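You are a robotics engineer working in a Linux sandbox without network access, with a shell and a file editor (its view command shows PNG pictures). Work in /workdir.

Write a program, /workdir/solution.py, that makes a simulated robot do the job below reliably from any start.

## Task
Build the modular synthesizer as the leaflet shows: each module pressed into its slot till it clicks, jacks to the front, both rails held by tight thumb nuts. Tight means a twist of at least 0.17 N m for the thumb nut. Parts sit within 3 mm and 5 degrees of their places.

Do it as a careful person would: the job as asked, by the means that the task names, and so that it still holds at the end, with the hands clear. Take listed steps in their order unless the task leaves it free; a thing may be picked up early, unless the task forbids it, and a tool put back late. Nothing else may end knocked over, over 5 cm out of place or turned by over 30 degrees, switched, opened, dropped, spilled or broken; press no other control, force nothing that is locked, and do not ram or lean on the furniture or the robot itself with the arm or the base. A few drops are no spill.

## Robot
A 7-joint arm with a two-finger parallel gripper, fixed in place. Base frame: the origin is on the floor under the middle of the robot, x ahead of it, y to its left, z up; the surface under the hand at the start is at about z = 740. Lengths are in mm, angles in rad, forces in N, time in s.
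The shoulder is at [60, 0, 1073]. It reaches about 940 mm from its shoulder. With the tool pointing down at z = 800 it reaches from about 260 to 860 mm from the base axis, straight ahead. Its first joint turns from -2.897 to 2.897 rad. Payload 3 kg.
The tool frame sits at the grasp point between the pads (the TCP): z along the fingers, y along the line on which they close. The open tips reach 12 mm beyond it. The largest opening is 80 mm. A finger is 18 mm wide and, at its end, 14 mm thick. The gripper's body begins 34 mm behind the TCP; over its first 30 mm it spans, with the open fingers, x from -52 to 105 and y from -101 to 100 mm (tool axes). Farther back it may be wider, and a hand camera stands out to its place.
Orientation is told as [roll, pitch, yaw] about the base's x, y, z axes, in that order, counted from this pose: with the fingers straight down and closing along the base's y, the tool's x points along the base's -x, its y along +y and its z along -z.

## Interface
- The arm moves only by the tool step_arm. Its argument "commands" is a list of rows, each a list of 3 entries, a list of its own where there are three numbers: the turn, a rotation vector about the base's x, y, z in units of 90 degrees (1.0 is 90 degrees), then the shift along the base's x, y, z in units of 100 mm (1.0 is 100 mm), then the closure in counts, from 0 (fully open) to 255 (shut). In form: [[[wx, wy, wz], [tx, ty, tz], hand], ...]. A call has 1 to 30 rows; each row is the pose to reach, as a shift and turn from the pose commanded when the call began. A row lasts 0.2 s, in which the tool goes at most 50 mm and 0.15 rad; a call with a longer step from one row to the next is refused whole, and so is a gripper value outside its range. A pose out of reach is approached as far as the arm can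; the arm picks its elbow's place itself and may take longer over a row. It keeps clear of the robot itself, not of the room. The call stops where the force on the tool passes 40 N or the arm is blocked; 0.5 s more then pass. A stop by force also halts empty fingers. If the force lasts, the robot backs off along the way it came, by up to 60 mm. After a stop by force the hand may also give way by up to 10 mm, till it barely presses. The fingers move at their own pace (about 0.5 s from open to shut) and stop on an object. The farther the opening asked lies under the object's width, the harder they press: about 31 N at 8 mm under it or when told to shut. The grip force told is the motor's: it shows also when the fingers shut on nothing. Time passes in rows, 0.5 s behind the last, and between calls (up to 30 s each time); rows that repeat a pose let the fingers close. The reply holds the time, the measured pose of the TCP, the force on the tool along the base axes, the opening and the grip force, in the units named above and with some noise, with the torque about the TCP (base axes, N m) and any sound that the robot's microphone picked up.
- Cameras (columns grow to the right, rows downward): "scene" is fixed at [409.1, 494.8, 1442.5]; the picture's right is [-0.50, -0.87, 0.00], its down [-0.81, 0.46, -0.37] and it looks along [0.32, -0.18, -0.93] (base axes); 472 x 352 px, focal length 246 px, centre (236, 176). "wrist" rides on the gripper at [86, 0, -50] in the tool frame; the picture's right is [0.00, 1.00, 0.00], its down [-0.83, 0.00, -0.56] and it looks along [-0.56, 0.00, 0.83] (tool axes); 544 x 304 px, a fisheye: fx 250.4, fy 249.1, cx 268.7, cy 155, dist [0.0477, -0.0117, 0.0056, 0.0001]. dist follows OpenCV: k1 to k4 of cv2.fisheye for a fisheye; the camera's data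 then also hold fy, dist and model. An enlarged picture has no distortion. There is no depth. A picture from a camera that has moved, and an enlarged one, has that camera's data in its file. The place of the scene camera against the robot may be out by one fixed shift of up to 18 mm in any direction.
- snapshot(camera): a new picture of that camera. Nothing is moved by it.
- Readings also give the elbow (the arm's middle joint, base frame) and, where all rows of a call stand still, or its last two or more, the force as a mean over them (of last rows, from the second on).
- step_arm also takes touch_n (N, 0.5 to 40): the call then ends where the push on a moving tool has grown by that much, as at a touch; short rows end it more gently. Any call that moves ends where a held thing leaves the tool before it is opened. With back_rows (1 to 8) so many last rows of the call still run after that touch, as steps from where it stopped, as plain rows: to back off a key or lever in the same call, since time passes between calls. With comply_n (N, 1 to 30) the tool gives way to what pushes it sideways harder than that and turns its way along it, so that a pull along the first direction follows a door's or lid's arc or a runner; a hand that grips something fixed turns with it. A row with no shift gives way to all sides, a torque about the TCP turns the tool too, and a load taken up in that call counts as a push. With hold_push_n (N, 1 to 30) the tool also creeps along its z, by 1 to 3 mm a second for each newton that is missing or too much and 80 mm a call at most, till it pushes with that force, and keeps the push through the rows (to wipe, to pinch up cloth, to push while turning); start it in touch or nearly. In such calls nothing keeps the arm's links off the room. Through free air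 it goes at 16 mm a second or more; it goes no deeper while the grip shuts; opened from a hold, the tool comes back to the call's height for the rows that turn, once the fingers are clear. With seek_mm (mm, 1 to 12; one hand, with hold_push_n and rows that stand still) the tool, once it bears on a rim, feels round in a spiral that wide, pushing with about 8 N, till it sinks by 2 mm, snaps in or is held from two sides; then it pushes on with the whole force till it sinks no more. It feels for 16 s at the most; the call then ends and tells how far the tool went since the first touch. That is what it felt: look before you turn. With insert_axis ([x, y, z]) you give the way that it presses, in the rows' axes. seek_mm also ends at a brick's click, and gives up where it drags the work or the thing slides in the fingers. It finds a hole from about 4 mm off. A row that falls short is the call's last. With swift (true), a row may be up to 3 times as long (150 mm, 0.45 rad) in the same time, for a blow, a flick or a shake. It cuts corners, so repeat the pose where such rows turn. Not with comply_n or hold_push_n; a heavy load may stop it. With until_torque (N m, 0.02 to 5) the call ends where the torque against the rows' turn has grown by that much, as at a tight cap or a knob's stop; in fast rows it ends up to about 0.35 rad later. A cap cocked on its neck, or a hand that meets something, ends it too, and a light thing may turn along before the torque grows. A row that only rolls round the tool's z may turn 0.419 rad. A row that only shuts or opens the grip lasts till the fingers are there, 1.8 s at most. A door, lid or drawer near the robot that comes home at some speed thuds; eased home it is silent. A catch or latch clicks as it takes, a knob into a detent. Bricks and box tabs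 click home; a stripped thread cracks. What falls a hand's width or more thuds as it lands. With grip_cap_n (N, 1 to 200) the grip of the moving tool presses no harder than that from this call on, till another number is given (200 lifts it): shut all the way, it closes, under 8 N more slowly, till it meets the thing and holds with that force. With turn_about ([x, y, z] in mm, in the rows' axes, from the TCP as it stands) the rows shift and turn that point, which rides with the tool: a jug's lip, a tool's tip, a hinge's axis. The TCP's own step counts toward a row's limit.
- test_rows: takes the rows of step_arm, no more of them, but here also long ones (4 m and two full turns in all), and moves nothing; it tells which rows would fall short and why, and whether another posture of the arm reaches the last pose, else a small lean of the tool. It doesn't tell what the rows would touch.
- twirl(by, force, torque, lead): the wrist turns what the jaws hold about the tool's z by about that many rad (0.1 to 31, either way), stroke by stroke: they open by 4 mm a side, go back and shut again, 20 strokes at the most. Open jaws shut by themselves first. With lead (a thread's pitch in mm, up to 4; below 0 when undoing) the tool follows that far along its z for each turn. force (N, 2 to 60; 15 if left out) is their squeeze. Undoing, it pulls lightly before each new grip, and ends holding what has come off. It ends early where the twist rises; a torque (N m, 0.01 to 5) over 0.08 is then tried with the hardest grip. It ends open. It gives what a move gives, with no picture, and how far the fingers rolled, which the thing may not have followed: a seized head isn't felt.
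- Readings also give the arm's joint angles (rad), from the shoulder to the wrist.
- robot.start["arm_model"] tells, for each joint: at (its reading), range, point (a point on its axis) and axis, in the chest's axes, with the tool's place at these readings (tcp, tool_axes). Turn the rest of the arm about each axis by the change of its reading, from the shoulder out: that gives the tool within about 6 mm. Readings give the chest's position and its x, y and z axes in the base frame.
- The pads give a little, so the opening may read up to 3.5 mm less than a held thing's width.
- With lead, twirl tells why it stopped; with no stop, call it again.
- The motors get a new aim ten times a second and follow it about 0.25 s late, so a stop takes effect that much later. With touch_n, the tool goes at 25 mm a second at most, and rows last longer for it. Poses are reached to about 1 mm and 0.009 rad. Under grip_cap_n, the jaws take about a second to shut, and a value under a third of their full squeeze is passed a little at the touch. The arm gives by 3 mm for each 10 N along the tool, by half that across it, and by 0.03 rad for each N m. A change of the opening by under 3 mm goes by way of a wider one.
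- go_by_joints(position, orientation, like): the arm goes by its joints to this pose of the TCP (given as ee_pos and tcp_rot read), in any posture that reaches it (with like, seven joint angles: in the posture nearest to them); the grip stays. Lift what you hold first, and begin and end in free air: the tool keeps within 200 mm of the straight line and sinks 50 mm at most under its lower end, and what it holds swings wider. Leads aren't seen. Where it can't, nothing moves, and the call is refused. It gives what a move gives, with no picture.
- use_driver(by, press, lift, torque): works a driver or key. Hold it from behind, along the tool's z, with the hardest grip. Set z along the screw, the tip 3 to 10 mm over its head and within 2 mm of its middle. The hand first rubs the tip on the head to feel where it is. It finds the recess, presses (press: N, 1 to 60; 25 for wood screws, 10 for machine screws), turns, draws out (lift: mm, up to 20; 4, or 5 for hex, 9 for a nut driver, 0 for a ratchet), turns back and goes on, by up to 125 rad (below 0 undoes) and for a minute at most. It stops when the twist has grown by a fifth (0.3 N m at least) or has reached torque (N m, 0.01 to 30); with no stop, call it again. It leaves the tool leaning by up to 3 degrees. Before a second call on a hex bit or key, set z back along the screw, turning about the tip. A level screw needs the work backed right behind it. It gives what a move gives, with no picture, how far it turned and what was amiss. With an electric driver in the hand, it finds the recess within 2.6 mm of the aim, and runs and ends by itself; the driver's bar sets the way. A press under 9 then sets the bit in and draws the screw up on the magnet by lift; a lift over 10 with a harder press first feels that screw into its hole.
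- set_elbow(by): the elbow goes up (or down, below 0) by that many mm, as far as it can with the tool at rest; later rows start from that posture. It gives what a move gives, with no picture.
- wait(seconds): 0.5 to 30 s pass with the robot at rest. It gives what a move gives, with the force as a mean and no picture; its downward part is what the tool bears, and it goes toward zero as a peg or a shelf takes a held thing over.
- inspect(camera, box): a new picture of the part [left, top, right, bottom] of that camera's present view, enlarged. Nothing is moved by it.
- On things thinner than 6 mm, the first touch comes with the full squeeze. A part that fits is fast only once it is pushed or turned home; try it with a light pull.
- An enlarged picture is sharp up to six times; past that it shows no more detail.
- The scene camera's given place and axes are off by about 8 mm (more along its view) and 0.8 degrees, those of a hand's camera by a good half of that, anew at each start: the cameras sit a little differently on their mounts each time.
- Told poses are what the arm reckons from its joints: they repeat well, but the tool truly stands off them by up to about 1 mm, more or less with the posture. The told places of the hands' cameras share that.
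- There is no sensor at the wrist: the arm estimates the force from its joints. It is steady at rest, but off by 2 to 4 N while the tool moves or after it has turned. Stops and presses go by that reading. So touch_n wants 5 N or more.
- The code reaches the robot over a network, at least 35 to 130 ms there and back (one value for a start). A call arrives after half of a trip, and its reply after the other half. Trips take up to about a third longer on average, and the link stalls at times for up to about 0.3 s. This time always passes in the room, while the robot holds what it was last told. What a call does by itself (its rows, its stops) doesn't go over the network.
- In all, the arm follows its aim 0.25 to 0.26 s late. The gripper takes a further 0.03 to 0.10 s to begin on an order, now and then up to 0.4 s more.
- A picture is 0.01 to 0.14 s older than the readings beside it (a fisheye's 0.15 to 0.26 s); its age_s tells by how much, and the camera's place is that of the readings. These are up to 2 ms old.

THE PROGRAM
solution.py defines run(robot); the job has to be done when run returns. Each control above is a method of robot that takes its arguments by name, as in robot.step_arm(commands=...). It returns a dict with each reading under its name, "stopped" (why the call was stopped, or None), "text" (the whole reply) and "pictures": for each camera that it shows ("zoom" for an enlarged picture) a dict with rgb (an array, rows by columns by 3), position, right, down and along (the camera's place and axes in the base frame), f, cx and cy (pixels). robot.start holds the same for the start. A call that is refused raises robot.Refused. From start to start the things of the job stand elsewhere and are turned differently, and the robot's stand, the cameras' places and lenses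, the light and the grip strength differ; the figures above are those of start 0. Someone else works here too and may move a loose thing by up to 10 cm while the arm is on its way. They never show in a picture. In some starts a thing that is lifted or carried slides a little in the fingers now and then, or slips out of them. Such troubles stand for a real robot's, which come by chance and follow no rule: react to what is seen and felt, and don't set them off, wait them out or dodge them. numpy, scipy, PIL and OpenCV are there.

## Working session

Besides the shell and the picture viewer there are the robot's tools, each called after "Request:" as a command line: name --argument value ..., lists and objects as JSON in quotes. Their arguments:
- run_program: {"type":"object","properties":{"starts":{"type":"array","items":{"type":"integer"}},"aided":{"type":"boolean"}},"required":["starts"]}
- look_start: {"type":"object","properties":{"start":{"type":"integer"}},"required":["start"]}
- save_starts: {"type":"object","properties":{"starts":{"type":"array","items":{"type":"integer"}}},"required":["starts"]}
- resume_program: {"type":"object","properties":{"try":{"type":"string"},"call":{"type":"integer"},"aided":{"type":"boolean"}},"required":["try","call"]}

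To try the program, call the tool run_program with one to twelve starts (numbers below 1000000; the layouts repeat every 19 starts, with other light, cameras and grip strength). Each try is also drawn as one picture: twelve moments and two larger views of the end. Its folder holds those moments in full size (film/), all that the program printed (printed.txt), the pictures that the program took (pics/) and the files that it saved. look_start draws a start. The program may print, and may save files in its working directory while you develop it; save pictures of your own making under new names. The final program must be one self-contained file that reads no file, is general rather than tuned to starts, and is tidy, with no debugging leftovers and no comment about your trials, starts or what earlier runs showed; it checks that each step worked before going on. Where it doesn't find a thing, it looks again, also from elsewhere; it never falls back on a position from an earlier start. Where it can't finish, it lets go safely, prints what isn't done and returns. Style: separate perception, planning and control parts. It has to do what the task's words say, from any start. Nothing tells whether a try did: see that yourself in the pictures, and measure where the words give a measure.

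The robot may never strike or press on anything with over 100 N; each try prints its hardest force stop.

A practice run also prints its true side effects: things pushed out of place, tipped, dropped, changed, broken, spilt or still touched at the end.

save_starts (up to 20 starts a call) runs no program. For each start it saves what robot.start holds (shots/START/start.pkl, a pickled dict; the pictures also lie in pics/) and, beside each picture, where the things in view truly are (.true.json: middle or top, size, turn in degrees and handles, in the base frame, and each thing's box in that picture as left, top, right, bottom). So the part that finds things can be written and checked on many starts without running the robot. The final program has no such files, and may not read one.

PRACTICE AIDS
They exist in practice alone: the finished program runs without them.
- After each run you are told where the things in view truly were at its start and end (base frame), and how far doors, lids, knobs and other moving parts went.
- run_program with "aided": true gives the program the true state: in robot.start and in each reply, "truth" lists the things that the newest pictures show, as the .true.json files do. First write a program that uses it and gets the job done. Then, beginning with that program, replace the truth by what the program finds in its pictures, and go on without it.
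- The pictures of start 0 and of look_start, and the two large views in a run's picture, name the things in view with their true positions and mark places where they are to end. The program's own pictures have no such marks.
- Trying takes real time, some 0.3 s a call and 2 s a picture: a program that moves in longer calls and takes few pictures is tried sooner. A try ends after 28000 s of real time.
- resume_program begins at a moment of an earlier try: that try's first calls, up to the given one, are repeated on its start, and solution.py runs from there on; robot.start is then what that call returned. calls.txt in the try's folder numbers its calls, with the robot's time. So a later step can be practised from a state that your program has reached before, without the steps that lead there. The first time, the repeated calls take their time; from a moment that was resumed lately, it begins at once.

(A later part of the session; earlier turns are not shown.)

```bash
cd /workdir && cat src/60_task.py
```

```text
# ======================================================================== the job

class Scout:
    """Moves the hand about the bench and finds things with its camera."""

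    def __init__(self, robot):
        self.arm, self.bench = Arm(robot), Bench()
        self.laid_out, self.lost_at, self.swings = [], None, itertools.cycle((0, 0.4, -0.3))

    def go(self, goal, load=None):
        waypoints = route(self.arm.aim, goal, self.arm.gap, self.bench.things(), load)
        if waypoints is None:
            raise Setback("there is no clear way for the hand")
        self.arm.follow(waypoints, 45 if load is None else 25)

    def look_from(self, tools):
        """A picture from the first of the poses that is clear and in reach, as a list of one or none."""
        for tool in tools:
            if suits_arm(tool) and hand_is_clear(tool, self.arm.gap, self.bench.things(), 12) and self.arm.can_reach(tool):
                self.go(tool)
                return [self.arm.look()]
        return []

    def look_at(self, target, distance, angles):
        """Pictures of the target at these yaws and pitches, or as near to them as the arm gets."""
        if self.arm.opening < WIDEST_GAP:
            self.go(shifted(self.arm.aim, Z * max(0, self.bench.floor + 110 - self.arm.aim[2, 3])))
            self.arm.set_fingers(WIDEST_GAP)
        views = []
        for yaw, pitch in angles:
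            views += self.look_from(lookout(self.arm.camera, target, distance + back, yaw, pitch - ease)
                                    for ease in (0, 0.15, 0.3, 0.5) for back in (0, 40, 80))
        return views

    def survey(self):
        """Finds the case, calibrates the camera on the scene and takes stock of the parts."""
        arm, bench = self.arm, self.bench
        arm.set_fingers(WIDEST_GAP)
        for x, y in itertools.product((540, 400, 660), (80, -220, 380)):
            arm.follow([hand_pose((x, y, TABLE_HEIGHT + 320), lean=(0, 0.2))])
            case = find_case(arm.look(wide=True))
            if case and case.match > GOOD_MATCH:
                break
        else:
            raise Setback("the case is not to be seen")
        views = []
        for position, yaw, pitch in SURVEY_POSES:
            views += self.look_from(case.frame @ pose(position - X * back, hand_rotation(yaw, pitch - back / 300))
                                    for back in (0, 25, 50, 90))
        mount, points = calibrate(views)
        if mount is None:
            raise Setback("too little is in view to calibrate the camera")
        arm.mount = mount
        case = refit(case, views, (), UPRIGHT, 10)
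        case.frame, case.match = fit(CASE, case.frame, views, (), UPRIGHT, (8, 4, 2, 1))
        note("survey", diff(mount, np.eye(4)), diff(case.frame, np.eye(4)), case.match)  #DEV
        if case.match < GOOD_MATCH:
            raise Setback("the case is not where it seemed to be")
        bench.case, bench.case_home, bench.leaflet = case, case.frame, find_leaflet(points, case)
        for view in (views[1], views[-1], views[0]):
            bench.take_stock([view], also=KIT)
        self.laid_out = list(bench.loose)

    def inspect_case(self):
        """Looks at the case from three sides and finds its place anew; gives those pictures."""
        case = self.bench.case
        views = self.look_at(case.middle, 300, [(heading(case.frame) + yaw, pitch) for yaw, pitch in CASE_ANGLES])
        if not views or not self.bench.locate_case(views):
            raise Setback("the case is not where it was")
        return views

    def confirm(self, thing):
        """Looks closely at a loose thing, from several sides if it has strayed; tells whether it is there."""
        bench, flat = self.bench, thing in self.laid_out and tilt(thing.frame) < 0.01
        if thing.shape is RAIL:
            yaw = wrap(heading(thing.frame) + np.pi / 2, np.pi)
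            angles = [(yaw, 0.3), (yaw + 0.8, 0), (yaw - 0.8, 0)]
            views = self.look_at(thing.middle + 45 * X * flat, 300, angles[:1] if flat else angles)
        else:
            angles = [(0, 0.1), (0.9, 0), (-0.9, 0), (0, 0.5)]
            views = self.look_at(thing.middle, 185, angles[:1] if flat else angles)
        if not any(bench.in_sight(thing, view) for view in views):
            views += self.look_at(thing.middle, 220, [(0, 0.6), (1.5, 0.2), (-1.3, 0.2)])
        seen = views and recognise(thing, views, bench.things(thing), bench.rest_heights(thing))
        if not seen:
            return False
        thing.frame, thing.match = seen.frame, seen.match
        bench.take_stock(views)
        if thing.shape is RAIL:
            bench.track_case(views)
        return thing in bench.loose

    def search(self, spot, fallen):
        """Looks round a spot for the parts that are missing, from somewhat other sides each time."""
        if self.bench.missing():
            swing = next(self.swings) if fallen else 0
            angles = [(swing, 0.4), (1.2 + swing, 0.15), (swing, -0.05), (-1.1 + swing, 0.15)]
            views = self.look_at(np.r_[spot[:2], self.bench.floor + 20], 290, angles if fallen else angles[:1])
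            if len(views) > fallen:
                self.bench.take_stock(views, fallen)

    def find(self, name, near):
        """A loose thing of that name, freshly seen; one that was lost comes first."""
        bench, lost_at = self.bench, self.lost_at
        bench.phantoms = []
        spots = search_spots(bench.case, near if lost_at is None else lost_at)
        while True:
            if self.lost_at is not None:
                near, self.lost_at = self.lost_at, None
                self.search(near, False)
                self.search(near, True)
            known = [thing for thing in bench.loose if thing.name == name]
            if known and len(bench.phantoms) < 8:
                thing = min(known, key=lambda t: length(t.middle - near) - 3 * t.middle[2])
                if self.confirm(thing):
                    return thing
                self.lose(thing)
                bench.phantoms.append(thing)
            elif spots:
                self.search(*spots.pop(0))
            else:
                self.lost_at = lost_at
                raise Setback(f"no {name} is to be seen", tries=5)

    def lose(self, thing):
        self.bench.forget(thing)
        self.lost_at = thing.middle


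class Handler(Scout):
    """Takes things up, carries them and leaves them in their seats."""

    def __init__(self, robot):
        super().__init__(robot)
        self.held = self.hold = None

    def plan(self, thing, grips, goals, release=0.0):
        """One of the grips and one of the goals, both within the arm's reach."""
        for grip, goal in itertools.islice(transfers(thing, grips, goals, self.bench, release), 40):
            end = goal @ grip.hold
            if self.arm.can_reach(grip.tool @ pose(-Z * 30), grip.tool, shifted(end, Z * 60), end):
                return grip, goal
        return None, None

    def plan_rest(self, thing, grips, shunned=()):
        """One of the grips and a free place that leave the thing as nearly upright as can be."""
        plans = (self.plan(thing, grips, resting_places(thing, self.bench, roll, shunned)) for roll in resting_rolls(thing))
        return next(((grip, goal) for grip, goal in plans if grip), (None, None))

    def take(self, thing, grip):
        arm, bench = self.arm, self.bench
        note("take", thing.name, hand_numbers(grip.tool), grip.opening, grip.cost)  #DEV
        arm.set_fingers(grip.opening)
        self.go(grip.tool @ pose(-Z * 30))
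        self.lose(thing)
        if not is_still_there(thing, arm.look(), bench.things()):
            raise Setback(f"the {thing.name} has been moved")
        arm.feel(grip.tool, 9)
        if not arm.is_at(grip.tool, 3):
            raise Setback(f"the fingers met something beside the {thing.name}")
        hold = inverse(thing.frame) @ arm.tool @ pose(-Y * (inverse(grip.tool) @ arm.tool)[1, 3])
        if not arm.grasp(grip.width):
            raise Setback(f"the {thing.name} does not sit right between the fingers")
        if arm.feel(shifted(arm.aim, Z * 10), 16):
            arm.set_fingers(grip.opening)
            raise Setback(f"the {thing.name} is stuck")
        self.held, self.hold = thing, pose(hold[:3, 3], grip.hold[:3, :3])

    def carry_over(self, goal, height):
        """Brings the held thing over the goal and sees how it sits in the fingers; gives that picture."""
        self.go(shifted(goal @ self.hold, Z * height), carry(inverse(self.hold), self.held.shape.solids.skin(4)))
        if self.held.shape is RAIL:
            return []
        view = self.arm.look()
        seen = refit_in_hand(self.in_hand(), view)
        note("held", seen.name, diff(seen.frame, self.in_hand().frame), seen.match, error(seen))  #DEV
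        if seen.match > POOR_MATCH:
            self.hold = inverse(seen.frame) @ view.tool
        return [view]

    def in_hand(self):
        return Thing(self.held.name, self.held.shape, self.arm.tool @ inverse(self.hold))

    def height_over(self, goal):
        return self.in_hand().frame[2, 3] - goal[2, 3]

    def let_go(self, play):
        self.held.frame = self.in_hand().frame
        self.bench.loose.append(self.held)
        self.held = self.lost_at = None
        self.arm.set_fingers(self.arm.gap + play)
        self.arm.follow([self.arm.aim @ pose(-Z * 26)], 12)

    def set_down(self, goal):
        thing = self.held
        self.carry_over(goal, 15)
        self.arm.feel(shifted(goal @ self.hold, -Z * 3), 6)
        self.let_go(8)
        thing.frame = goal
        if abs(goal[2, 2]) < 0.99:
            self.lose(thing)

    def insert(self, seat, way_round):
        """Lowers the held thing into its seat, feeling round where it catches, and lets it go."""
        arm, bench = self.arm, self.bench
        for _ in range(3):
            views = self.carry_over(bench.case.frame @ way_round, seat.depth + 9)
            bench.track_case(views, self.in_hand())
            goal = bench.case.frame @ way_round
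            stations = [goal @ way for way in seat.way_in] or [shifted(goal, Z * (seat.depth + 5))]
            if not any(arm.feel(station @ self.hold, 9) for station in stations):
                arm.feel(shifted(goal @ self.hold, Z * seat.release), 7)
            home = max(seat.release, 0) + 2.5
            for _ in range(2):
                if self.height_over(goal) > home:
                    note("SEEK", self.height_over(goal))  #DEV
                    arm.seek()
            height = self.height_over(goal)
            if -3.2 < height <= home:
                if height < seat.release - 2:
                    arm.feel(shifted(arm.tool, Z * (seat.release - height)), 15)
                return self.let_go(5)
            arm.feel(shifted(arm.tool, Z * (seat.depth + 18 - height)), 20)
        raise Setback(f"the {seat.name} does not go into its place")

    def shift(self, thing, shunned):
        """Moves a loose thing to a handier place, away from the shunned things, if the hand can get at it."""
        grip, goal = self.plan_rest(thing, list(possible_grips(thing, self.bench, exact=False)), shunned)
        if grip:
            self.take(thing, grip)
            self.set_down(goal)
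        return bool(grip)

    def bring(self, seat):
        """Gets a loose thing into the seat; if it lies awkwardly, it or its neighbours are shifted first."""
        bench, awkward = self.bench, []
        for _ in range(6):
            thing = self.find(seat.name, (bench.case.frame @ seat.frame)[:3, 3])
            place = bench.case.frame @ seat.frame
            if lies_at(thing, place):
                return thing
            grip, goal = self.plan(thing, possible_grips(thing, bench, exact=True), [place], seat.release)
            if grip:
                self.take(thing, grip)
                self.insert(seat, inverse(bench.case.frame) @ goal)
                return thing
            awkward.append(replace(thing))
            movable = itertools.chain([thing], filter(self.confirm, neighbours(thing, bench)))
            if not any(self.shift(other, awkward) for other in movable):
                self.lose(thing)
                break
        raise Setback(f"the hand cannot get at the {seat.name}", tries=3)

    def put_back(self):
        """Sets the held thing down on a free place, or else where it was taken."""
        grip, goal = self.plan_rest(self.held, [Grip(self.arm.aim, self.hold, self.arm.gap, self.arm.gap, 0)])
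        self.set_down(goal if grip else self.held.frame)

    def withdraw(self):
        """Sets down what is held and brings the empty hand up into free air."""
        arm = self.arm
        if self.held and arm.holding:
            with contextlib.suppress(Setback):
                self.put_back()
        if self.held:
            self.held, self.lost_at = None, arm.tool[:3, 3]
        with contextlib.suppress(Setback):
            if arm.holding:
                arm.feel(shifted(arm.aim, Z * (self.bench.floor - arm.aim[2, 3])), 7)
        with contextlib.suppress(Setback):
            if arm.opening == 0:
                arm.set_fingers(arm.gap + 6)
            out = arm.tool @ pose(-Z * 20)
            arm.follow([out, shifted(out, Z * max(0, self.bench.floor + 170 - out[2, 3]))], 20)


class Assembler(Handler):
    """Builds the synthesizer step by step, checking each step and mending what goes wrong."""

    TRIES_PER_STEP = 10

    def sits_right(self, thing, views):
        """Whether the pictures show the thing where it is taken to be."""
        seen = views and refit_in_seat(thing, views, self.bench.things(thing))
        return bool(seen) and seen.match > POOR_MATCH and lies_at(seen, thing.frame)

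    def count_as_fitted(self, thing, seat, views):
        """Checks that the pictures show the thing in its seat."""
        thing.frame = self.bench.case.frame @ seat.frame
        self.bench.forget(thing)
        if not self.sits_right(thing, views):
            self.lose(thing)
            raise Setback(f"the {thing.name} does not lie in its place")
        self.bench.fitted.append(thing)

    def press(self, name):
        """Presses on a module's knob with shut fingers; gives how far it then stands over its seat."""
        arm, case = self.arm, self.bench.case
        knob = case.frame @ seat_of_module(name).frame @ pose(Z * (KNOB_TOP + FINGERTIP), DOWN)
        self.go(shifted(knob, Z * 12))
        if arm.opening:
            arm.set_fingers(0)
        arm.feel(shifted(knob, -Z * 6), 6)
        arm.push(5)
        height = arm.tool[2, 3] - knob[2, 3]
        note("pressed", name, height)  #DEV
        arm.follow([shifted(knob, Z * 30)], 15)
        return height

    def press_again(self):
        """Presses all fitted modules home, as one was heard to pop out of its catch."""
        self.arm.sounds.clear()
        for thing in self.bench.fitted:
            if thing.name in MODULES:
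                self.press(thing.name)
        if "pop" in self.arm.sounds:
            raise Setback("a module has come loose again")

    def fit_module(self, name):
        seat = seat_of_module(name)
        self.arm.sounds -= CLICKS
        module = self.bring(seat)
        if self.press(name) > 3.5 or not self.arm.sounds & CLICKS:
            raise Setback(f"the {name} has not clicked home")
        module.frame = self.bench.case.frame @ seat.frame
        views = self.look_at(module.middle, 180, [(heading(module.frame), 0)])
        self.count_as_fitted(module, seat, views)
        self.bench.track_case(views)

    def fit_rail(self, end):
        seat = seat_of_rail(end)
        rail = self.bring(seat)
        rail.frame = self.bench.case.frame @ seat.frame
        self.count_as_fitted(rail, seat, self.inspect_case())

    def fit_nut(self, end, side):
        seat = seat_of_nut(end, side)
        stud = (self.bench.case.frame @ seat.frame)[:3, 3]
        nut = next((thing for thing in self.bench.fitted if length(thing.middle - stud) < NUT_WIDTH), None)
        if nut is None:
            nut = self.bring(seat)
            felt = nut.frame[:3, 3]
            self.count_as_fitted(nut, seat, [self.arm.look()])
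            nut.frame = pose(felt, nut.frame[:3, :3])
        self.tighten(nut)

    def thread_left(self, nut):
        """How far the nut, seen from above, has yet to go down its stud."""
        view, others = self.arm.look(), self.bench.things(nut)
        fits = [fit(NUT, shifted(nut.frame, -Z * down), [view], others, NEARBY) for down in (0, 2, 4, 6)]
        frame, match = max(fits, key=lambda result: result[1])
        note("nut", frame[:3, 3] - nut.frame[:3, 3] + Z * THREAD_TRAVEL, match, error(Thing("nut", NUT, frame)))  #DEV
        if match < POOR_MATCH:
            self.lose(nut)
            raise Setback("the nut is not on its stud")
        return frame[2, 3] - nut.frame[2, 3] + THREAD_TRAVEL

    def tighten(self, nut):
        """Spins the nut down its stud in long strokes, then tries it with the torque."""
        arm, bench = self.arm, self.bench
        start, opening = nut.frame[:3, 3], NUT_WIDTH + 9
        lowest = start + Z * (FINGERTIP + 4 - THREAD_TRAVEL)
        low, high = turning_range(lowest, bench.things(nut))
        lead, above = THREAD_PITCH * (high - low) / (2 * np.pi), hand_pose(lowest + Z * 24, high)
        self.go(above)
        left = self.thread_left(nut)
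        for _ in range(3):
            arm.set_fingers(opening)
            height = np.clip(left - 2, 0, THREAD_TRAVEL - 2)
            arm.feel(hand_pose(lowest + Z * height, high), 9)
            if arm.tool[2, 3] > lowest[2] + height + 2.5:
                raise Setback("the fingers met something beside the nut")
            for number in range(int(np.ceil((np.clip(left + 1, 0, THREAD_TRAVEL) + 0.3) / lead))):
                arm.stroke(high - low, np.clip(height - number * lead, 0, lead))
            probe(arm, nut)  #DEV
            tight = arm.twist(TIGHT_TORQUE)
            arm.follow([shifted(arm.aim, Z * 24), above], 12)
            left = self.thread_left(nut)
            if tight and left < THREAD_TRAVEL / 2:
                nut.frame = shifted(nut.frame, -Z * THREAD_TRAVEL)
                return
        raise Setback("the nut does not get tight")

    def check_all(self):
        views = self.inspect_case()
        for thing in self.bench.fitted:
            if not self.sits_right(thing, views):
                raise Setback(f"the {thing.name} is not seen in its place")

    def steps(self):
        yield "finding the kit", self.survey
        for name in LEAFLET_ORDER:
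            yield f"{name} module", functools.partial(self.fit_module, name)
        ends, sides = {1: "back", -1: "front"}, {1: "left", -1: "right"}
        for end in ends:
            yield f"{ends[end]} rail", functools.partial(self.fit_rail, end)
        for side, end in itertools.product(sides, ends):
            yield f"{ends[end]} {sides[side]} nut", functools.partial(self.fit_nut, end, side)
        yield "final check", self.check_all

    def attempt(self, title, step):
        setbacks = []
        while sum(setback.tries for setback in setbacks) < self.TRIES_PER_STEP:
            note("=====", title)  #DEV
            try:
                if self.bench.case and len(setbacks) % 3 == 2:
                    self.inspect_case()
                step()
                return True
            except Setback as trouble:
                setbacks.append(trouble)
                print(f"{title}: {trouble}")
                note("SETBACK", trouble)  #DEV
                if self.bench.case:
                    self.withdraw()
        return False

    def complete(self, title, step):
        """Does a step and presses home the modules that came loose in it; tells whether both worked."""
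        return self.attempt(title, step) and ("pop" not in self.arm.sounds or self.attempt(title, self.press_again))


def run(robot):
    robot = spy(robot)  #DEV
    assembler = Assembler(robot)
    steps = list(assembler.steps())
    steps = resume(assembler, steps)  #DEV
    while steps and assembler.complete(*steps[0]):
        steps.pop(0)
        checkpoint(assembler, steps)  #DEV
    if assembler.bench.case:
        assembler.withdraw()
    print("Not done: " + ", ".join(title for title, _ in steps) if steps else "The synthesizer is built.")
```

```bash
cd /workdir && cat src/10_geometry.py src/20_shape.py
```

```text
import contextlib
import functools
import itertools
import re
from dataclasses import dataclass, field, replace

import cv2
import numpy as np
from scipy.optimize import least_squares
from scipy.spatial.transform import Rotation

# ======================================================================== geometry

X, Y, Z = np.eye(3)
HALF_TURN = np.diag([-1.0, -1.0, 1.0, 1.0])


def pose(position=(0, 0, 0), rotation=None):
    matrix = np.eye(4)
    matrix[:3, 3] = position
    if rotation is not None:
        matrix[:3, :3] = rotation
    return matrix


def turn(vector):
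    return Rotation.from_rotvec(vector).as_matrix()


def turn_vector(rotation):
    return Rotation.from_matrix(rotation).as_rotvec()


def inverse(frame):
    return pose(-frame[:3, 3] @ frame[:3, :3], frame[:3, :3].T)


def carry(frame, points):
    return np.asarray(points, float) @ frame[:3, :3].T + frame[:3, 3]


def shifted(frame, shift):
    return pose(frame[:3, 3] + shift, frame[:3, :3])


def length(vectors):
    return np.linalg.norm(vectors, axis=-1)


def unit(vectors):
    return vectors / np.maximum(length(vectors), 1e-9)[..., None]


def wrap(angle, period=2 * np.pi):
    return (angle + period / 2) % period - period / 2


def heading(frame):
    return np.arctan2(frame[..., 1, 0], frame[..., 0, 0])


def tilt(frame):
    return np.arccos(np.clip(frame[2, 2], -1, 1))


def meeting_point(origins, directions):
    """The point nearest to a bundle of rays (leading axes are batches)."""
    across = np.eye(3) - directions[..., :, None] * directions[..., None, :]
    pull = (across @ origins[..., None]).sum(-3)
    return np.linalg.solve(across.sum(-3) + 1e-9 * np.eye(3), pull)[..., 0]


class Solids:
    """Boxes and upright cylinders in one frame, each as (low corner, high corner, is round)."""

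    def __init__(self, pieces):
        self.pieces = pieces
        low, high, is_round = (np.array(column) for column in zip(*pieces))
        self.centre, self.half, self.round = (low + high) / 2, abs(high - low) / 2, is_round
        self.low, self.high = (self.centre - self.half).min(0), (self.centre + self.half).max(0)

    def distance(self, points, pieces=slice(None)):
        """Signed distance from each point to the nearest of the pieces."""
        offset, half, is_round = abs(points[:, None] - self.centre[pieces]), self.half[pieces], self.round[pieces]
        excess = offset - half
        excess[:, is_round, 0] = length(offset[:, is_round, :2]) - half[is_round, 0]
        excess[:, is_round, 1] = -1e3
        return (length(np.maximum(excess, 0)) + np.minimum(excess.max(2), 0)).min(1)

    def hide(self, points, eye, grow=0.0):
        """Whether a piece lies between each point and the eye."""
        half = np.maximum(self.half + grow, 0.01)
        start = points[:, None] - self.centre
        way = (eye - points)[:, None] + 1e-9
        first, second = (-half - start) / way, (half - start) / way
        enter, leave = np.minimum(first, second).max(2), np.maximum(first, second).min(2)
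        span = (way[..., :2] ** 2).sum(2)
        middle = -(start[..., :2] * way[..., :2]).sum(2) / span
        chord = np.sqrt(np.maximum(middle ** 2 + (half[:, 0] ** 2 - (start[..., :2] ** 2).sum(2)) / span, 0))
        enter = np.where(self.round, np.maximum(enter, middle - chord), enter)
        leave = np.where(self.round, np.minimum(leave, middle + chord), leave)
        return (np.minimum(leave, 1) > np.maximum(enter, 0)).any(1)

    def skin(self, spacing):
        """Points spread over the pieces' surfaces."""
        clouds = []
        for centre, half, is_round in zip(self.centre, self.half, self.round):
            cube = grid(*(np.linspace(-1, 1, int(np.ceil(2 * h / spacing)) + 1) for h in half))
            cube = cube[abs(cube).max(1) == 1]
            if is_round:
                cube[:, :2] = unit(cube[:, :2]) * abs(cube[:, :2]).max(1, keepdims=True)
            clouds.append(centre + cube * half)
        return np.vstack(clouds)


def grid(*axes):
    return np.stack(np.meshgrid(*axes, indexing="ij"), -1).reshape(-1, len(axes)).astype(float)


def box(xs, ys, zs):
    """A box from ranges; a single number stands for plus and minus that."""
    ranges = [(-r, r) if np.isscalar(r) else r for r in (xs, ys, zs)]
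    return [r[0] for r in ranges], [r[1] for r in ranges], False


def post(x, y, radius, zs):
    return [x - radius, y - radius, zs[0]], [x + radius, y + radius, zs[1]], True


def line(start, end, spacing=4.0):
    """Samples of a straight edge, each a point followed by its tangent."""
    start, way = np.array(start, float), np.subtract(end, start).astype(float)
    count = max(2, round(length(way) / spacing))
    points = start + way * ((np.arange(count) + 0.5) / count)[:, None]
    return np.c_[points, np.tile(unit(way), (count, 1))]


def loop(corners, spacing=4.0):
    return np.vstack([line(a, b, spacing) for a, b in zip(corners, corners[1:] + corners[:1])])


def rectangle(xs, ys, z, spacing=4.0):
    (x0, y0, _), (x1, y1, _), _ = box(xs, ys, z)
    return loop([(x0, y0, z), (x1, y0, z), (x1, y1, z), (x0, y1, z)], spacing)


def ring(x, y, radius, z, count):
    angle = (np.arange(count) + 0.5) * 2 * np.pi / count
    cos, sin, zero = np.cos(angle), np.sin(angle), np.zeros(count)
    return np.c_[x + radius * cos, y + radius * sin, zero + z, -sin, cos, zero]


# ======================================================================== the kit and the hand

SIDES = (1, -1)
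TABLE_HEIGHT = 740.0
BOARD_THICKNESS = 14.0
LEAFLET_ORDER = ("oscillator", "noise", "filter", "envelope", "delay", "output")
SLOT_PITCH, SLOT_FLOOR, SLOT_RIM = 39.0, 8.2, 49.5
CHEEK_TOP, STUD_X, STUD_Y, STUD_TOP = 52.6, 66.0, 128.0, 72.8
PANEL_TOP, KNOB_TOP, KNOB_WIDTH = 44.1, 63.4, 20.0
RAIL_WIDTH, RAIL_THICKNESS, RAIL_REST = 16.0, 8.0, 8.0
NUT_WIDTH, NUT_HEIGHT, THREAD_PITCH, THREAD_TRAVEL = 24.4, 13.0, 1.0, 6.2
NUT_GRIP, TIGHT_TORQUE = 33, 0.2
FINGERTIP, WIDEST_GAP = 12.0, 80.0
KIT = {**dict.fromkeys(LEAFLET_ORDER, 1), "rail": 2, "nut": 4}
CLICKS = {"snap", "click"}
GOOD_MATCH, POOR_MATCH = 0.42, 0.3
TUMBLED = 0.7


@dataclass
class Shape:
    """A rigid thing: its bulk, the edges that show on it, and a few of them to search with."""
    solids: Solids
    edges: np.ndarray = None
    posts: list = field(default_factory=list)
    sketch: np.ndarray = None
    long_edges: list = field(default_factory=list)

    @property
    def middle(self):
        return (self.solids.low + self.solids.high) / 2

    @property
    def core(self):
        """A point in the bulk: near the middle, but off a nut's hole."""
        return self.middle + 8 * X

    def outline(self, eye):
        """The edge samples that can be seen from the eye, flanks of cylinders included."""
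        samples = [self.edges]
        for low, high, _ in self.posts:
            axis = np.add(low, high) * [0.5, 0.5, 0]
            radius, toward = (high[0] - low[0]) / 2, (eye - axis) * [1, 1, 0]
            if length(toward) > 2 * radius:
                for side in SIDES:
                    flank = axis + turn(Z * side * np.arccos(radius / length(toward))) @ unit(toward) * radius
                    samples.append(line(flank + Z * low[2], flank + Z * high[2], 2.5))
        samples = np.vstack(samples)
        return samples[~self.solids.hide(samples[:, :3], eye, -0.3)]


@dataclass(eq=False)
class Thing:
    name: str
    shape: Shape
    frame: np.ndarray
    match: float = 0.0

    @property
    def middle(self):
        return carry(self.frame, self.shape.middle)

    @property
    def is_well_matched(self):
        """A tumbled nut shows fewer of its edges than other things do."""
        return self.match > GOOD_MATCH - 0.07 * (self.name == "nut" and tilt(self.frame) > TUMBLED)

    def skin(self, spacing=4):
        return carry(self.frame, self.shape.solids.skin(spacing))


def module_shape(trimmer_ys):
    """Origin under the body, x from the jacks toward the name, z along the big knob."""
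    under = PANEL_TOP - 2.2
    posts = [post(0, 0, KNOB_WIDTH / 2, (PANEL_TOP, KNOB_TOP))]
    posts += [post(36, y, 4.75, (PANEL_TOP, 50.3)) for y in trimmer_ys]
    jacks = [post(-46, 9 * side, 4.4, (PANEL_TOP, 47.4)) for side in SIDES]
    edges = [rectangle(66.5, 19, PANEL_TOP, 2.5), rectangle(66.5, 19, under, 5), rectangle(49.5, 16.3, 0, 8),
             ring(0, 0, 10, KNOB_TOP, 24), ring(0, 0, 10, PANEL_TOP, 24), rectangle((2.6, 10), 1, KNOB_TOP, 2)]
    edges += [ring(36, y, 4.75, z, 10) for y in trimmer_ys for z in (PANEL_TOP, 50.3)]
    sketch = [rectangle(66.5, 19, PANEL_TOP, 13), ring(0, 0, 10, KNOB_TOP, 8), ring(0, 0, 10, PANEL_TOP, 6)]
    for side in SIDES:
        flank = 16.3 * side
        edges += [ring(-46, 9 * side, 1.75, 47.4, 10), ring(-46, 9 * side, 4.1, 47.4, 6),
                  loop([(-40, flank, 8), (40, flank, 8), (40, flank, 34), (-40, flank, 34)], 8)]
        edges += [line((49.5 * end, flank, 0), (49.5 * end, flank, under), 8) for end in SIDES]
        sketch.append(ring(-46, 9 * side, 4.1, 47.4, 3))
    solids = Solids([box(49.5, 16.3, (0, under + 1)), box(66.5, 19, (under, PANEL_TOP))] + posts + jacks)
    return Shape(solids, np.vstack(edges), posts, np.vstack(sketch), [(66.5, 19 * s, PANEL_TOP) for s in SIDES])


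def tumbled_shape(module):
    """The module's shape with its body in the sketch, for when the panel may face away."""
    sketch = [module.sketch[:32], rectangle(49.5, 16.3, 0, 16)]
    sketch += [loop([(-40, y, 8), (40, y, 8), (40, y, 34), (-40, y, 34)], 16) for y in (16.3, -16.3)]
    return replace(module, sketch=np.vstack(sketch), long_edges=module.long_edges + [(49.5, 16.3 * s, 0) for s in SIDES])


def case_shape():
    """Origin under the middle, x toward the back, y toward the first slot."""
    top = CHEEK_TOP - 0.2
    studs = [post(STUD_X * a, STUD_Y * b, 2.8, (top, STUD_TOP)) for a in SIDES for b in SIDES]
    pieces = [box(78, 119, (0, SLOT_FLOOR))] + studs
    edges = [loop([(-78, -80.6, 18.7), (-78, 80.6, 18.7), (-78, 80.6, 39.7), (-78, -80.6, 39.7)], 10)]
    sketch = []
    for side in SIDES:
        cheek = (117.3 * side, 139.4 * side)
        pieces += [box(77.2, cheek, (0, top)), box((50.7 * side, 78 * side), 119, (0, SLOT_RIM))]
        edges += [rectangle(77.1, cheek, top)] + [ring(STUD_X * a, STUD_Y * side, 2.2, STUD_TOP, 8) for a in SIDES]
        edges += [line((x * side, -117, SLOT_RIM), (x * side, 117, SLOT_RIM)) for x in (50.7, 78)]
        sketch += [rectangle(77.1, cheek, top, 25), line((50.7 * side, -117, SLOT_RIM), (50.7 * side, 117, SLOT_RIM), 40)]
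    for y in (np.arange(5) - 2) * SLOT_PITCH:
        pieces.append(box(52, (y - 2.5, y + 2.5), (0, 46.4)))
        edges += [line((-50, y + 2.5 * side, 46.4), (50, y + 2.5 * side, 46.4), 10) for side in SIDES]
        sketch.append(line((-50, y, 48), (50, y, 48), 50))
    edges += [rectangle(30, (y - 4, y + 4), SLOT_FLOOR + 0.1) for y in (np.arange(6) - 2.5) * SLOT_PITCH]
    long_edges = [(77, y * side, top) for y in (117.3, 139.4) for side in SIDES]
    return Shape(Solids(pieces), np.vstack(edges), studs, np.vstack(sketch), long_edges)


def board_shape():
    """The kit board with its blocks and rail rests, and the table under it, in the case's frame."""
    pieces = [box((-202, 98), 380, (-BOARD_THICKNESS - 1, 0)), box(900, 1200, (-200, -BOARD_THICKNESS))]
    for a, b in itertools.product(SIDES, SIDES):
        pieces += [box((79 * a, 89 * a), (100 * b, 129 * b), (0, 12)), box((37 * a, 66 * a), (141 * b, 151 * b), (0, 12))]
    return Shape(Solids(pieces + [box((-194, -106), (85 * side, 95 * side), (0, 8)) for side in SIDES]))


def rail_shape():
    """Origin in the middle, x along the rail, z along its holes."""
    half = RAIL_THICKNESS / 2
    edges = [rectangle(140, 7.85, half * side, 6) for side in SIDES]
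    edges += [ring(STUD_Y * end, 0, 3.6, half * side, 14) for end in SIDES for side in SIDES]
    edges += [line((140 * end, -7, half * side), (140 * end, 7, half * side), 3) for end in SIDES for side in SIDES]
    sketch = [rectangle(140, 7.85, half, 28)] + [ring(STUD_Y * end, 0, 3.6, half, 5) for end in SIDES]
    return Shape(Solids([box(140, RAIL_WIDTH / 2, half)]), np.vstack(edges), [], np.vstack(sketch),
                 [(140, 7.85 * side, half) for side in SIDES])


def nut_shape():
    """Origin under the collar, z along the thread."""
    radius = NUT_WIDTH / 2
    knurl, collar = post(0, 0, radius, (4, NUT_HEIGHT)), post(0, 0, 6.3, (0, 4.7))
    edges = [ring(0, 0, radius, NUT_HEIGHT, 36), ring(0, 0, radius, 4, 36),
             ring(0, 0, 2.8, NUT_HEIGHT, 14), ring(0, 0, 2.8, 0, 14), ring(0, 0, 6.3, 0, 20)]
    sketch = [ring(0, 0, radius, NUT_HEIGHT, 12), ring(0, 0, radius, 4, 8), ring(0, 0, 2.8, NUT_HEIGHT, 4)]
    return Shape(Solids([knurl, collar]), np.vstack(edges), [knurl, collar], np.vstack(sketch))


def finger_solids(gap):
    """The two fingers in the tool's frame."""
    stages = (((-6, FINGERTIP), 0, 14.5), ((-16, -6), 7, 20), ((-23, -16), 10, 24), ((-38, -23), 12, 27))
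    return Solids([box(9, (side * (gap / 2 + inner), side * (gap / 2 + outer)), zs)
                   for side in SIDES for zs, inner, outer in stages])


def pads_shape(gap):
    """The edges of the fingertips that the wrist camera sees, in the tool's frame."""
    edges = []
    for side in SIDES:
        inner, seam, outer = (side * (gap / 2 + depth) for depth in (0.5, 9, 14.05))
        edges += [line((x, inner, z), (x, seam, z), 1) for x, z in ((-9, -5.4), (9, -5.4), (9, 9.3))]
        edges += [line((9, seam, -5), (9, seam, 9), 1), line((9, outer, -3.4), (9, outer, 7.3), 2)]
    cores = [box(8, (side * (gap / 2 + 1), side * (gap / 2 + 8)), (-4, 8)) for side in SIDES]
    return Shape(Solids(cores), np.vstack(edges))


CASE, BOARD, RAIL, NUT, ANY_MODULE = case_shape(), board_shape(), rail_shape(), nut_shape(), module_shape(())
MODULES = {name: module_shape((9, -9) if name in ("oscillator", "filter", "envelope") else (0,))
           for name in LEAFLET_ORDER}
TUMBLED_MODULE = tumbled_shape(ANY_MODULE)
RAIL_ENDS = Shape(RAIL.solids, RAIL.edges[(abs(RAIL.edges[:, 0]) > 120) & (abs(RAIL.edges[:, 3]) < 0.9)])
NUT_COLLAR = Shape(NUT.solids, np.vstack([ring(0, 0, 6.5, z, 24) for z in (0, 4)]))
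LEAFLET = Shape(Solids([box((-2, 120), 270, (-30, 290))]))
PALM = Solids([box(22, 103, (-75, -37)), box((-53, -22), 17, (-80, -42)), box((74, 116), 15, (-90, -43)),
               box((22, 74), 15, (-95, -65)), post(0, 0, 48, (-230, -75))])


def joined(things):
    """Things that stand square to the first of them, as one thing in its frame."""
    pieces, edges, posts = [], [], []
    for thing in things:
        place, shape = inverse(things[0].frame) @ thing.frame, thing.shape
        pieces += [(*carry(place, (low, high)), is_round) for low, high, is_round in shape.solids.pieces]
        posts += [(*carry(place, (low, high)), True) for low, high, _ in shape.posts]
        edges.append(np.c_[carry(place, shape.edges[:, :3]), shape.edges[:, 3:] @ place[:3, :3].T])
    shape = Shape(Solids(pieces), np.vstack(edges), posts)
    shape.sketch = shape.outline(1000 * Z)[::12]
    return Thing(things[0].name, shape, things[0].frame)


def room_for(points, things, enough=25.0):
    """The least distance from the points to the things, told up to enough."""
    least, columns = enough, np.ascontiguousarray(points.T)
    low, high = columns.min(1), columns.max(1)
    for thing in things:
        solids, axes = thing.shape.solids, thing.frame[:3, :3]
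        middle, half = ((low + high) / 2 - thing.frame[:3, 3]) @ axes, (high - low) / 2 @ abs(axes)
        pieces = np.flatnonzero((abs(middle - solids.centre) < half + solids.half + max(least, 0)).all(1))
        local = axes.T @ (columns - thing.frame[:3, 3:]) if len(pieces) else None
        for piece in pieces:
            near = (abs(local - solids.centre[piece, :, None]) < solids.half[piece, :, None] + max(least, 0)).all(0)
            if near.any():
                least = min(least, solids.distance(local.T[near], [piece]).min())
    return least


def is_clear(points, things, margin):
    return room_for(points, things, margin) >= margin
```

```bash
cd /workdir && cat src/40_planning.py src/50_control.py
```

```text
# ======================================================================== planning

DOWN = np.diag([-1.0, 1.0, -1.0])
SHOULDER, ARM_LENGTH = np.array([60.0, 0.0, 1073.0]), 719.0
WRIST_BEHIND, WRIST_ASIDE, WRIST_RANGE = 207.0, 88.0, (-1.8, 3.35)
PALM_SKIN, PALM_CORNERS = PALM.skin(7), PALM.skin(60)
BODY_GRIPS = (  # on a module: centre, roll about its length, fingertips' level, width, cost
    ((0, 0, KNOB_TOP / 2), np.pi / 2, -4, KNOB_TOP, 0.5),
    ((-26, 0, PANEL_TOP / 2), np.pi / 2, -4, PANEL_TOP, 0.55),
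    ((0, 0, 0), np.pi, -20, 32.6, 0.5),
    ((0, -1.35, PANEL_TOP / 2), 2.25, -8, 56.5, 3))
SURVEY_POSES = (((-90, 0, 256), 0, 0.25), ((-40, 255, 200), 0, 0.25), ((-50, 130, 176), -0.7, 0),
                ((-30, 0, 176), 0, -0.3), ((-50, -130, 176), 0.7, 0), ((-40, -255, 200), 0, 0.25))
CASE_ANGLES = ((0.8, 0), (0, 0.25), (-0.8, 0))


def hand_rotation(yaw, pitch):
    return turn(Z * yaw) @ turn(Y * pitch) @ DOWN


def hand_pose(position, yaw=0.0, lean=(0, 0)):
    return pose(position, turn([*lean, 0]) @ turn(Z * yaw) @ DOWN)


def bearing(frame):
    return np.arctan2(frame[..., 1, 3], frame[..., 0, 3])


def hand_numbers(tool):
    """Position, yaw and lean of the hand, the yaw counted so that the wrist can take it; also for many poses."""
    up = -tool[..., :3, 2]
    lean = unit(np.cross(Z, up)) * np.arccos(np.clip(up[..., 2:], -1, 1))
    middle = bearing(tool) + np.mean(WRIST_RANGE)
    yaw = middle + wrap(heading(turn(-lean) @ tool[..., :3, :3] @ DOWN) - middle)
    return np.concatenate([tool[..., :3, 3], yaw[..., None], lean[..., :2]], -1)


def between(start, goal, stride, swing=0.13):
    """Evenly spaced hand poses after start up to goal."""
    first, last = hand_numbers(start), hand_numbers(goal)
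    way = last - first
    count = int(np.ceil(max(length(way[:3]) / stride, (abs(way[3]) + length(way[4:])) / swing, 1e-6)))
    return [hand_pose(n[:3], n[3], n[4:]) for n in np.linspace(first, last, count + 1)[1:]]


def spare_reach(tool):
    """How much farther the arm could stretch with the hand in that pose."""
    shoulder = np.einsum("...i,...ij->...j", SHOULDER - tool[..., :3, 3], tool[..., :3, :3])
    return ARM_LENGTH - np.hypot(length(shoulder[..., :2]) - WRIST_ASIDE, shoulder[..., 2] + WRIST_BEHIND)


def strain(tool):
    return np.maximum(0.0, 20 - spare_reach(tool)) / 100


def suits_arm(tool):
    yaw = hand_numbers(tool)[..., 3] - bearing(tool)
    return (WRIST_RANGE[0] < yaw) & (yaw < WRIST_RANGE[1]) & (tool[..., 2, 2] < -0.5) & (spare_reach(tool) > 2)


@functools.cache
def finger_skin(gap):
    return finger_solids(gap).skin(3.5)


def hand_is_clear(tool, gap, obstacles, margin=0.0):
    """Whether the hand has that much room beyond the least that it needs."""
    return (is_clear(carry(tool, finger_skin(round(gap))), obstacles, margin + 1)
            and is_clear(carry(tool, PALM_SKIN), obstacles, margin + 3))


def has_room(tool, gap, obstacles):
    """Whether the hand is clear there and on its way in and out."""
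    return all(hand_is_clear(tool @ pose(-Z * back), gap, obstacles) for back in (0, 8, 16, 30))


def route(start, goal, gap, obstacles, load=None):
    """Waypoints of the lowest clear way up, across and down; load is a held thing's skin in the tool's frame."""
    def passes(tool, margin):
        return (load is None or is_clear(carry(tool, load), obstacles, margin)) and hand_is_clear(tool, gap, obstacles, margin)

    if all(passes(tool, 12) for tool in between(start, goal, 12, 0.1)):
        return [goal]
    for rise in np.arange(0, 200, 4):
        z = max(start[2, 3], goal[2, 3]) + rise
        over_start, over_goal = (shifted(end, Z * (z - end[2, 3])) for end in (start, goal))
        if all(passes(tool, 6) for tool in [over_start] + between(over_start, over_goal, 10, 0.08)):
            return [over_start, over_goal, goal]
    return None


def lookout(camera, target, distance, yaw=0.0, pitch=0.0):
    """The hand pose whose camera has the target in the part of its picture that the fingers leave free."""
    rotation = hand_rotation(yaw, pitch)
    sight = camera[:3, 3] + distance * unit(camera[:3, 2] - 0.12 * camera[:3, 1])
    return pose(target - rotation @ sight, rotation)


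def search_spots(case, near):
    """Where to look for a missing thing, and whether for a fallen one: the board first, then the table round it."""
    def nearest_first(spots):
        return sorted(carry(case.frame, spots), key=lambda spot: length(spot - near))

    board = grid((-10, -120), (265, -265, 0), [0])
    table = [*grid([-290], (0, 260, -260), [0]), *grid((-120, 80), (470, -470), [0]), *grid([130], (300, -300, 0), [0])]
    return [(spot, False) for spot in nearest_first(board)] + [(spot, True) for spot in nearest_first([*board, *table])]


@dataclass
class Seat:
    """A part's place in the case's frame.

    The part meets the case at depth over that place, passes through the poses way_in, and is let go at release."""
    name: str
    frame: np.ndarray
    depth: float
    release: float
    way_in: list = field(default_factory=list)


def seat_of_module(name):
    """The module dips its front end into the slot and draws it to the wall before it is levelled."""
    frame, depth = pose((0, (2.5 - LEAFLET_ORDER.index(name)) * SLOT_PITCH, SLOT_FLOOR)), SLOT_RIM - SLOT_FLOOR
    way_in = [pose((x, 0, depth + z), turn(-Y * dip)) for x, z, dip in ((3, 7, 0.08), (3, 0, 0.08), (-1.5, 0, 0.08), (-1.5, -6, 0))]
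    return Seat(name, frame, depth, 1.5, way_in + [pose(Z * (depth - 15))])


def seat_of_rail(end):
    frame = pose((STUD_X * end, 0, CHEEK_TOP + RAIL_THICKNESS / 2), turn(Z * np.pi / 2))
    return Seat("rail", frame, STUD_TOP - CHEEK_TOP, 9.0)


def seat_of_nut(end, side):
    """Where the nut rests on the start of its thread."""
    height = CHEEK_TOP + RAIL_THICKNESS + THREAD_TRAVEL
    return Seat("nut", pose((STUD_X * end, STUD_Y * side, height)), STUD_TOP - height, -4.0)


def symmetries(shape):
    """Turns that leave the shape as it is."""
    if shape is RAIL:
        return [pose(rotation=turn(axis * np.pi)) for axis in (0 * X, X, Y, Z)]
    return [pose(rotation=turn(Z * spin)) for spin in np.arange(12 if shape is NUT else 1) * np.pi / 6]


def lies_at(thing, goal):
    """Whether the thing is at the goal, in any of the ways round that are alike."""
    misses = [inverse(goal @ way) @ thing.frame for way in symmetries(thing.shape)]
    spin = 0.3 if thing.shape is NUT else 0.04
    return any(length(miss[:3, 3]) < 4 and tilt(miss) < 0.25 and abs(heading(miss)) < spin for miss in misses)


@dataclass
class Grip:
    """The hand's pose to take a thing, and its pose in the thing's frame once it has shut."""
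    tool: np.ndarray
    hold: np.ndarray
    width: float
    opening: float
    cost: float


def both_ways(angles):
    return [0] + [angle * side for angle in angles for side in SIDES]


def pad_places(thing, exact):
    """Where the pads can go: frames at the fingertips with z toward the hand, each with its width and a cost."""
    def face(centre, roll, tips, spin):
        return pose(centre, turn(X * roll)) @ pose(Z * tips, turn(Z * spin))

    if thing.shape is RAIL:
        sections = [(RAIL_THICKNESS, RAIL_WIDTH), (RAIL_WIDTH, RAIL_THICKNESS)] * 2
        return [(face(0, quarter * np.pi / 2, height / 2 - 6.5, spin), width, 0)
                for quarter, (height, width) in enumerate(sections) for spin in (0, np.pi)]
    spins = np.arange(-12, 12) * np.pi / 12
    if thing.shape is NUT:
        return [(face(0, roll, tips, spin), NUT_WIDTH, 0.03 * abs(wrap(spin + heading(thing.frame))))
                for roll, tips in ((0, 2.3), (np.pi, 1.5 - NUT_HEIGHT)) for spin in spins]
    knob = [(face(0, 0, PANEL_TOP + 5, spin), KNOB_WIDTH, 0.03 * (abs(spin) + abs(np.sin(2 * spin)))) for spin in spins]
    body = [(face((x, y * side, z), roll * side, tips, spin), width, cost)
            for (x, y, z), roll, tips, width, cost in BODY_GRIPS for side in SIDES for spin in (0, np.pi)]
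    return knob if exact else knob + body


def possible_grips(thing, bench, exact):
    """Clear ways to take the thing between the pads, the plainest first; unless exact, also askew ones."""
    is_rail, is_tumbled = thing.shape is RAIL, TUMBLED < tilt(thing.frame) < np.pi - TUMBLED
    leans = [0.15, 0.3, 0.45] + ([] if exact else [0.6, 0.8, 1.0, 1.2, 1.4])
    rolls = [0.04] * is_rail + ([] if exact else [0.1, 0.2] if thing.shape is NUT else [0.15, 0.3])
    rises = (0, 3, 6) if is_tumbled and not is_rail else (0,)
    lean, roll, rise = grid(both_ways(leans), both_ways(rolls), rises).T
    height = FINGERTIP * np.cos(lean) + 9 * abs(np.sin(lean)) + 27 * abs(roll) * (not is_rail)
    stances = np.array([pose(Z * h, turn(Y * a) @ DOWN) @ pose(Z * 9, turn(X * b)) @ pose(-Z * 9)
                        for h, a, b in zip(height, lean, roll)])
    grips = []
    for face, width, cost in pad_places(thing, exact):
        holds = face @ stances
        holds[:, :3, 3] += np.outer(rise, thing.frame[2, :3])
        tools = thing.frame @ holds
        costs = cost + lean ** 2 + 4 * roll ** 2 + 2 * (1 + tools[:, 2, 2]) + 0.02 * rise + strain(tools)
        grips += [Grip(tools[n], holds[n], width, width + play, costs[n] + extra)
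                  for n in np.flatnonzero(suits_arm(tools)) for play, extra in ((14, 0), (6, 0.06))]
    grips.sort(key=lambda grip: grip.cost)
    return (grip for grip in grips if has_room(grip.tool, grip.opening, bench.things()))


def transfers(thing, grips, goals, bench, release):
    """Pairs of a grip and a goal at which the hand has room to let the thing go; earlier goals are preferred."""
    ways, obstacles = symmetries(thing.shape), bench.things(thing)
    ends = np.array([goal @ way for goal in goals for way in ways])
    ranks = np.arange(len(ends)) // len(ways)
    for grip in grips if len(ends) else ():
        tools = ends @ grip.hold
        effort = abs(hand_numbers(tools)[:, 3] - hand_numbers(grip.tool)[3]) + 10 * strain(tools) + 0.2 * ranks
        fair = suits_arm(tools) & ((tools[:, 2, :3] @ PALM_CORNERS.T).min(1) + tools[:, 2, 3] > bench.floor)
        tried = [n for n in np.argsort(effort) if fair[n]][:40]
        clear = (n for n in tried if has_room(shifted(tools[n], Z * max(release + 1, 3)), grip.width + 5, obstacles))
        yield from ((grip, ends[n]) for n in itertools.islice(clear, 2))


def resting_rolls(thing):
    """How far from upright the thing may be let go to come to rest upright or, failing that, on its side."""
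    if thing.shape is RAIL:
        return 0, 0.7
    return (0, 0.3, 0.6, 0.9, 1.57, 1.88) if thing.shape is NUT else (0, 0.2, 1.5, 1.65, 2.0, 2.3, 2.6)


def resting_places(thing, bench, roll, shunned):
    """Free places on the board to set the thing down with that roll; those that leave it handy come first."""
    if thing.shape is RAIL:
        spots, spins = grid((-150, -120, -180), [0], [RAIL_REST]), [np.pi / 2]
    else:
        spots = grid((-167, -120, -50, 20), both_ways((215, 265, 315))[1:], [0])
        spins = [0] if thing.shape is NUT and not roll else np.arange(4) * np.pi / 2
    skin, others, places = thing.shape.solids.skin(8), bench.things(thing)[1:], []
    for spot, spin, side in itertools.product(spots, spins, SIDES if roll else [0]):
        rotation = turn(Z * spin) @ turn(X * roll * side)
        local = pose(spot - [*rotation[:2] @ thing.shape.middle, min(skin @ rotation[2])], rotation)
        place = bench.case.frame @ local
        points = carry(place, skin)
        if BOARD.solids.distance(carry(local, skin) * [1, 1, 0]).max() < 5 and is_clear(points, others, 12):
            turned_away, crowding = place[0, 2], sum(not is_clear(points, [other], 80) for other in shunned)
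            cost = length(place[:3, 3] - thing.middle) + 1000 * (turned_away + 2 * crowding) + 2 * roll * spot[0]
            places.append((cost, place))
    return [place for _, place in sorted(places, key=lambda pair: pair[0])]


def neighbours(thing, bench):
    """The loose things that may keep the hand from the thing, the nearest first."""
    gaps = {other: room_for(thing.skin(8), [other], 70) for other in bench.loose if other is not thing}
    return sorted((other for other in gaps if gaps[other] < 70), key=gaps.get)


def turning_range(position, obstacles):
    """The widest span of yaws, up to one stroke's worth, through which the upright hand can turn there."""
    yaws = bearing(pose(position)) + np.arange(WRIST_RANGE[0] + 0.5, WRIST_RANGE[1] - 0.5, 0.1)
    clear = [is_clear(carry(hand_pose(position, yaw), PALM_SKIN), obstacles, 10) for yaw in yaws]
    runs = [[yaw for _, yaw in run] for is_clear, run in itertools.groupby(zip(clear, yaws), lambda pair: pair[0]) if is_clear]
    widest = max(runs, key=len, default=yaws[:1])[:32]
    return widest[0], widest[-1]


# ======================================================================== control

class Setback(Exception):
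    """A step went wrong in a way that looking again and trying anew may mend; it uses up so many tries."""

    def __init__(self, message, tries=1):
        super().__init__(message)
        self.tries = tries


class Arm:
    """The robot's motions, senses and wrist camera."""

    MOST_ROWS = 22

    def __init__(self, robot):
        self.robot, self.reading = robot, robot.start
        self.aim, self.opening, self.holding = self.tool, self.gap, False
        self.mount, self.sounds = np.eye(4), set()
        view = View(robot.start["pictures"]["wrist"], self.tool, self.gap, self.mount)
        self.camera = inverse(self.tool) @ view.told
        middle, half = view.size // 2, view.size.min() // 2 - 5
        self.field = [int(edge) for edge in (*(middle - half), *(middle + half))]

    @property
    def tool(self):
        return pose(self.reading["ee_pos"], Rotation.from_euler("xyz", self.reading["tcp_rot"]).as_matrix() @ DOWN)

    @property
    def gap(self):
        return min(self.reading["finger_gap"], WIDEST_GAP)

    def row(self, shift=(0, 0, 0), rotation=(0, 0, 0), opening=None):
        closure = round(255 * (1 - (self.opening if opening is None else opening) / WIDEST_GAP))
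        return [(np.array(rotation) / (np.pi / 2)).tolist(), (np.array(shift) / 100).tolist(), max(int(closure), 0)]

    def rows_to(self, tools):
        aim = self.aim
        return [self.row(tool[:3, 3] - aim[:3, 3], turn_vector(tool[:3, :3] @ aim[:3, :3].T)) for tool in tools]

    def read(self, reading, goal=None):
        """Takes in the reply to a call that was to end at the goal, or wherever it felt its way to."""
        self.reading, stopped = reading, reading["stopped"] or ""
        if "row's line" in stopped and goal is not None:
            way = unit(goal[:3, 3] - self.aim[:3, 3])
            self.aim = shifted(goal, way * (way @ (self.tool[:3, 3] - goal[:3, 3])))
        else:
            self.aim = self.tool if stopped or goal is None else goal
        for heard in re.findall(r"heard:(.*)", reading["text"]):
            self.sounds.update(re.findall(r"\w+", heard))
        logged(reading)  #DEV
        if self.holding and (self.gap < 3 or "left the tool" in stopped):
            self.holding = False
            raise Setback("the part has slipped out of the fingers")

    def call(self, control, **arguments):
        try:
            return getattr(self.robot, control)(**arguments)
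        except self.robot.Refused as refusal:
            raise Setback(f"the robot refused: {refusal}") from refusal

    def step(self, rows, goal, **options):
        self.read(self.call("step_arm", commands=rows, **options), goal)
        if self.reading["stopped"] and "touch_n" not in options:
            raise Setback(f"the arm was {self.reading['stopped']}")

    def is_at(self, goal, within):
        miss = inverse(goal) @ self.tool
        return length(miss[:3, 3]) < within and length(turn_vector(miss[:3, :3])) < within / 100

    def follow(self, waypoints, stride=45):
        """Goes through the waypoints in free air and checks that it got there."""
        for within in (1.8, 4):
            legs = [(a, b) for a, b in zip([self.aim] + waypoints, waypoints) if not np.allclose(a, b)]
            tools = [tool for start, end in legs for tool in between(start, end, stride) + [end]]
            for first in range(0, len(tools), self.MOST_ROWS):
                batch = tools[first:first + self.MOST_ROWS]
                self.step(self.rows_to(batch), batch[-1])
            if self.is_at(waypoints[-1], within):
                return
            if length(np.array(self.reading["contact_force"])) > 12:
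                raise Setback("the hand met something on its way")
            note("RESYNC", diff(self.tool, self.aim))  #DEV
            self.aim, waypoints = self.tool, waypoints[-1:]
        raise Setback("the arm fell short of its aim")

    def feel(self, goal, force):
        """Creeps toward the goal; tells whether that much force stopped it."""
        stride = max(4.0, length(goal[:3, 3] - self.aim[:3, 3]) / self.MOST_ROWS)
        self.step(self.rows_to(between(self.aim, goal, stride)), goal, touch_n=force)
        return bool(self.reading["stopped"])

    def seek(self):
        """Bears down lightly and feels round until the held thing sinks."""
        self.read(self.call("step_arm", commands=[self.row()] * 3, hold_push_n=6, seek_mm=6, insert_axis=[0, 0, -1]))

    def push(self, depth):
        """Aims that much deeper than what the hand is touching, and eases off again."""
        self.step([self.row(-Z * depth * share) for share in (0.25, 0.5, 0.75, 1, 1, 1, 1, 0.5, 0, 0)], self.aim)

    def set_fingers(self, opening, **options):
        self.opening, self.holding = opening, False
        self.step([self.row()] * 2, self.aim, **options)

    def grasp(self, width):
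        """Shuts the fingers; tells whether they hold something of about that width."""
        self.set_fingers(0, grip_cap_n=200)
        self.holding = abs(self.gap - width) < max(3, 0.1 * width)
        return self.holding

    def can_reach(self, *goals):
        tools = [self.aim]
        for goal in goals:
            tools += between(tools[-1], goal, 250, 0.8)
        try:
            return "fall short" not in self.robot.test_rows(commands=self.rows_to(tools[1:]))["text"]
        except self.robot.Refused:
            return False

    def look(self, wide=False):
        if wide:
            picture = self.call("snapshot", camera="wrist")["pictures"]["wrist"]
        else:
            picture = self.call("inspect", camera="wrist", box=self.field)["pictures"]["zoom"]
        keep(picture, self)  #DEV
        return View(picture, self.tool, self.gap, self.mount)

    def stroke(self, angle, sink):
        """Shuts the fingers, turns clockwise while sinking, opens them and turns back."""
        shares = np.linspace(0, 1, int(np.ceil(angle / 0.35)) + 1)
        rows = [self.row(-Z * sink * share, -Z * angle * share, 0) for share in [*shares, 1]]
        rows += [self.row(-Z * sink, -Z * angle * share) for share in shares[::-1]]
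        self.step(rows, shifted(self.aim, -Z * sink), grip_cap_n=NUT_GRIP)

    def twist(self, torque):
        """Turns what is between the fingers clockwise; tells whether the twist rose to the torque."""
        self.read(self.call("twirl", by=1.0, force=NUT_GRIP, torque=torque, lead=THREAD_PITCH))
        self.opening = self.gap
        return "rose to the torque" in self.reading["text"]
```

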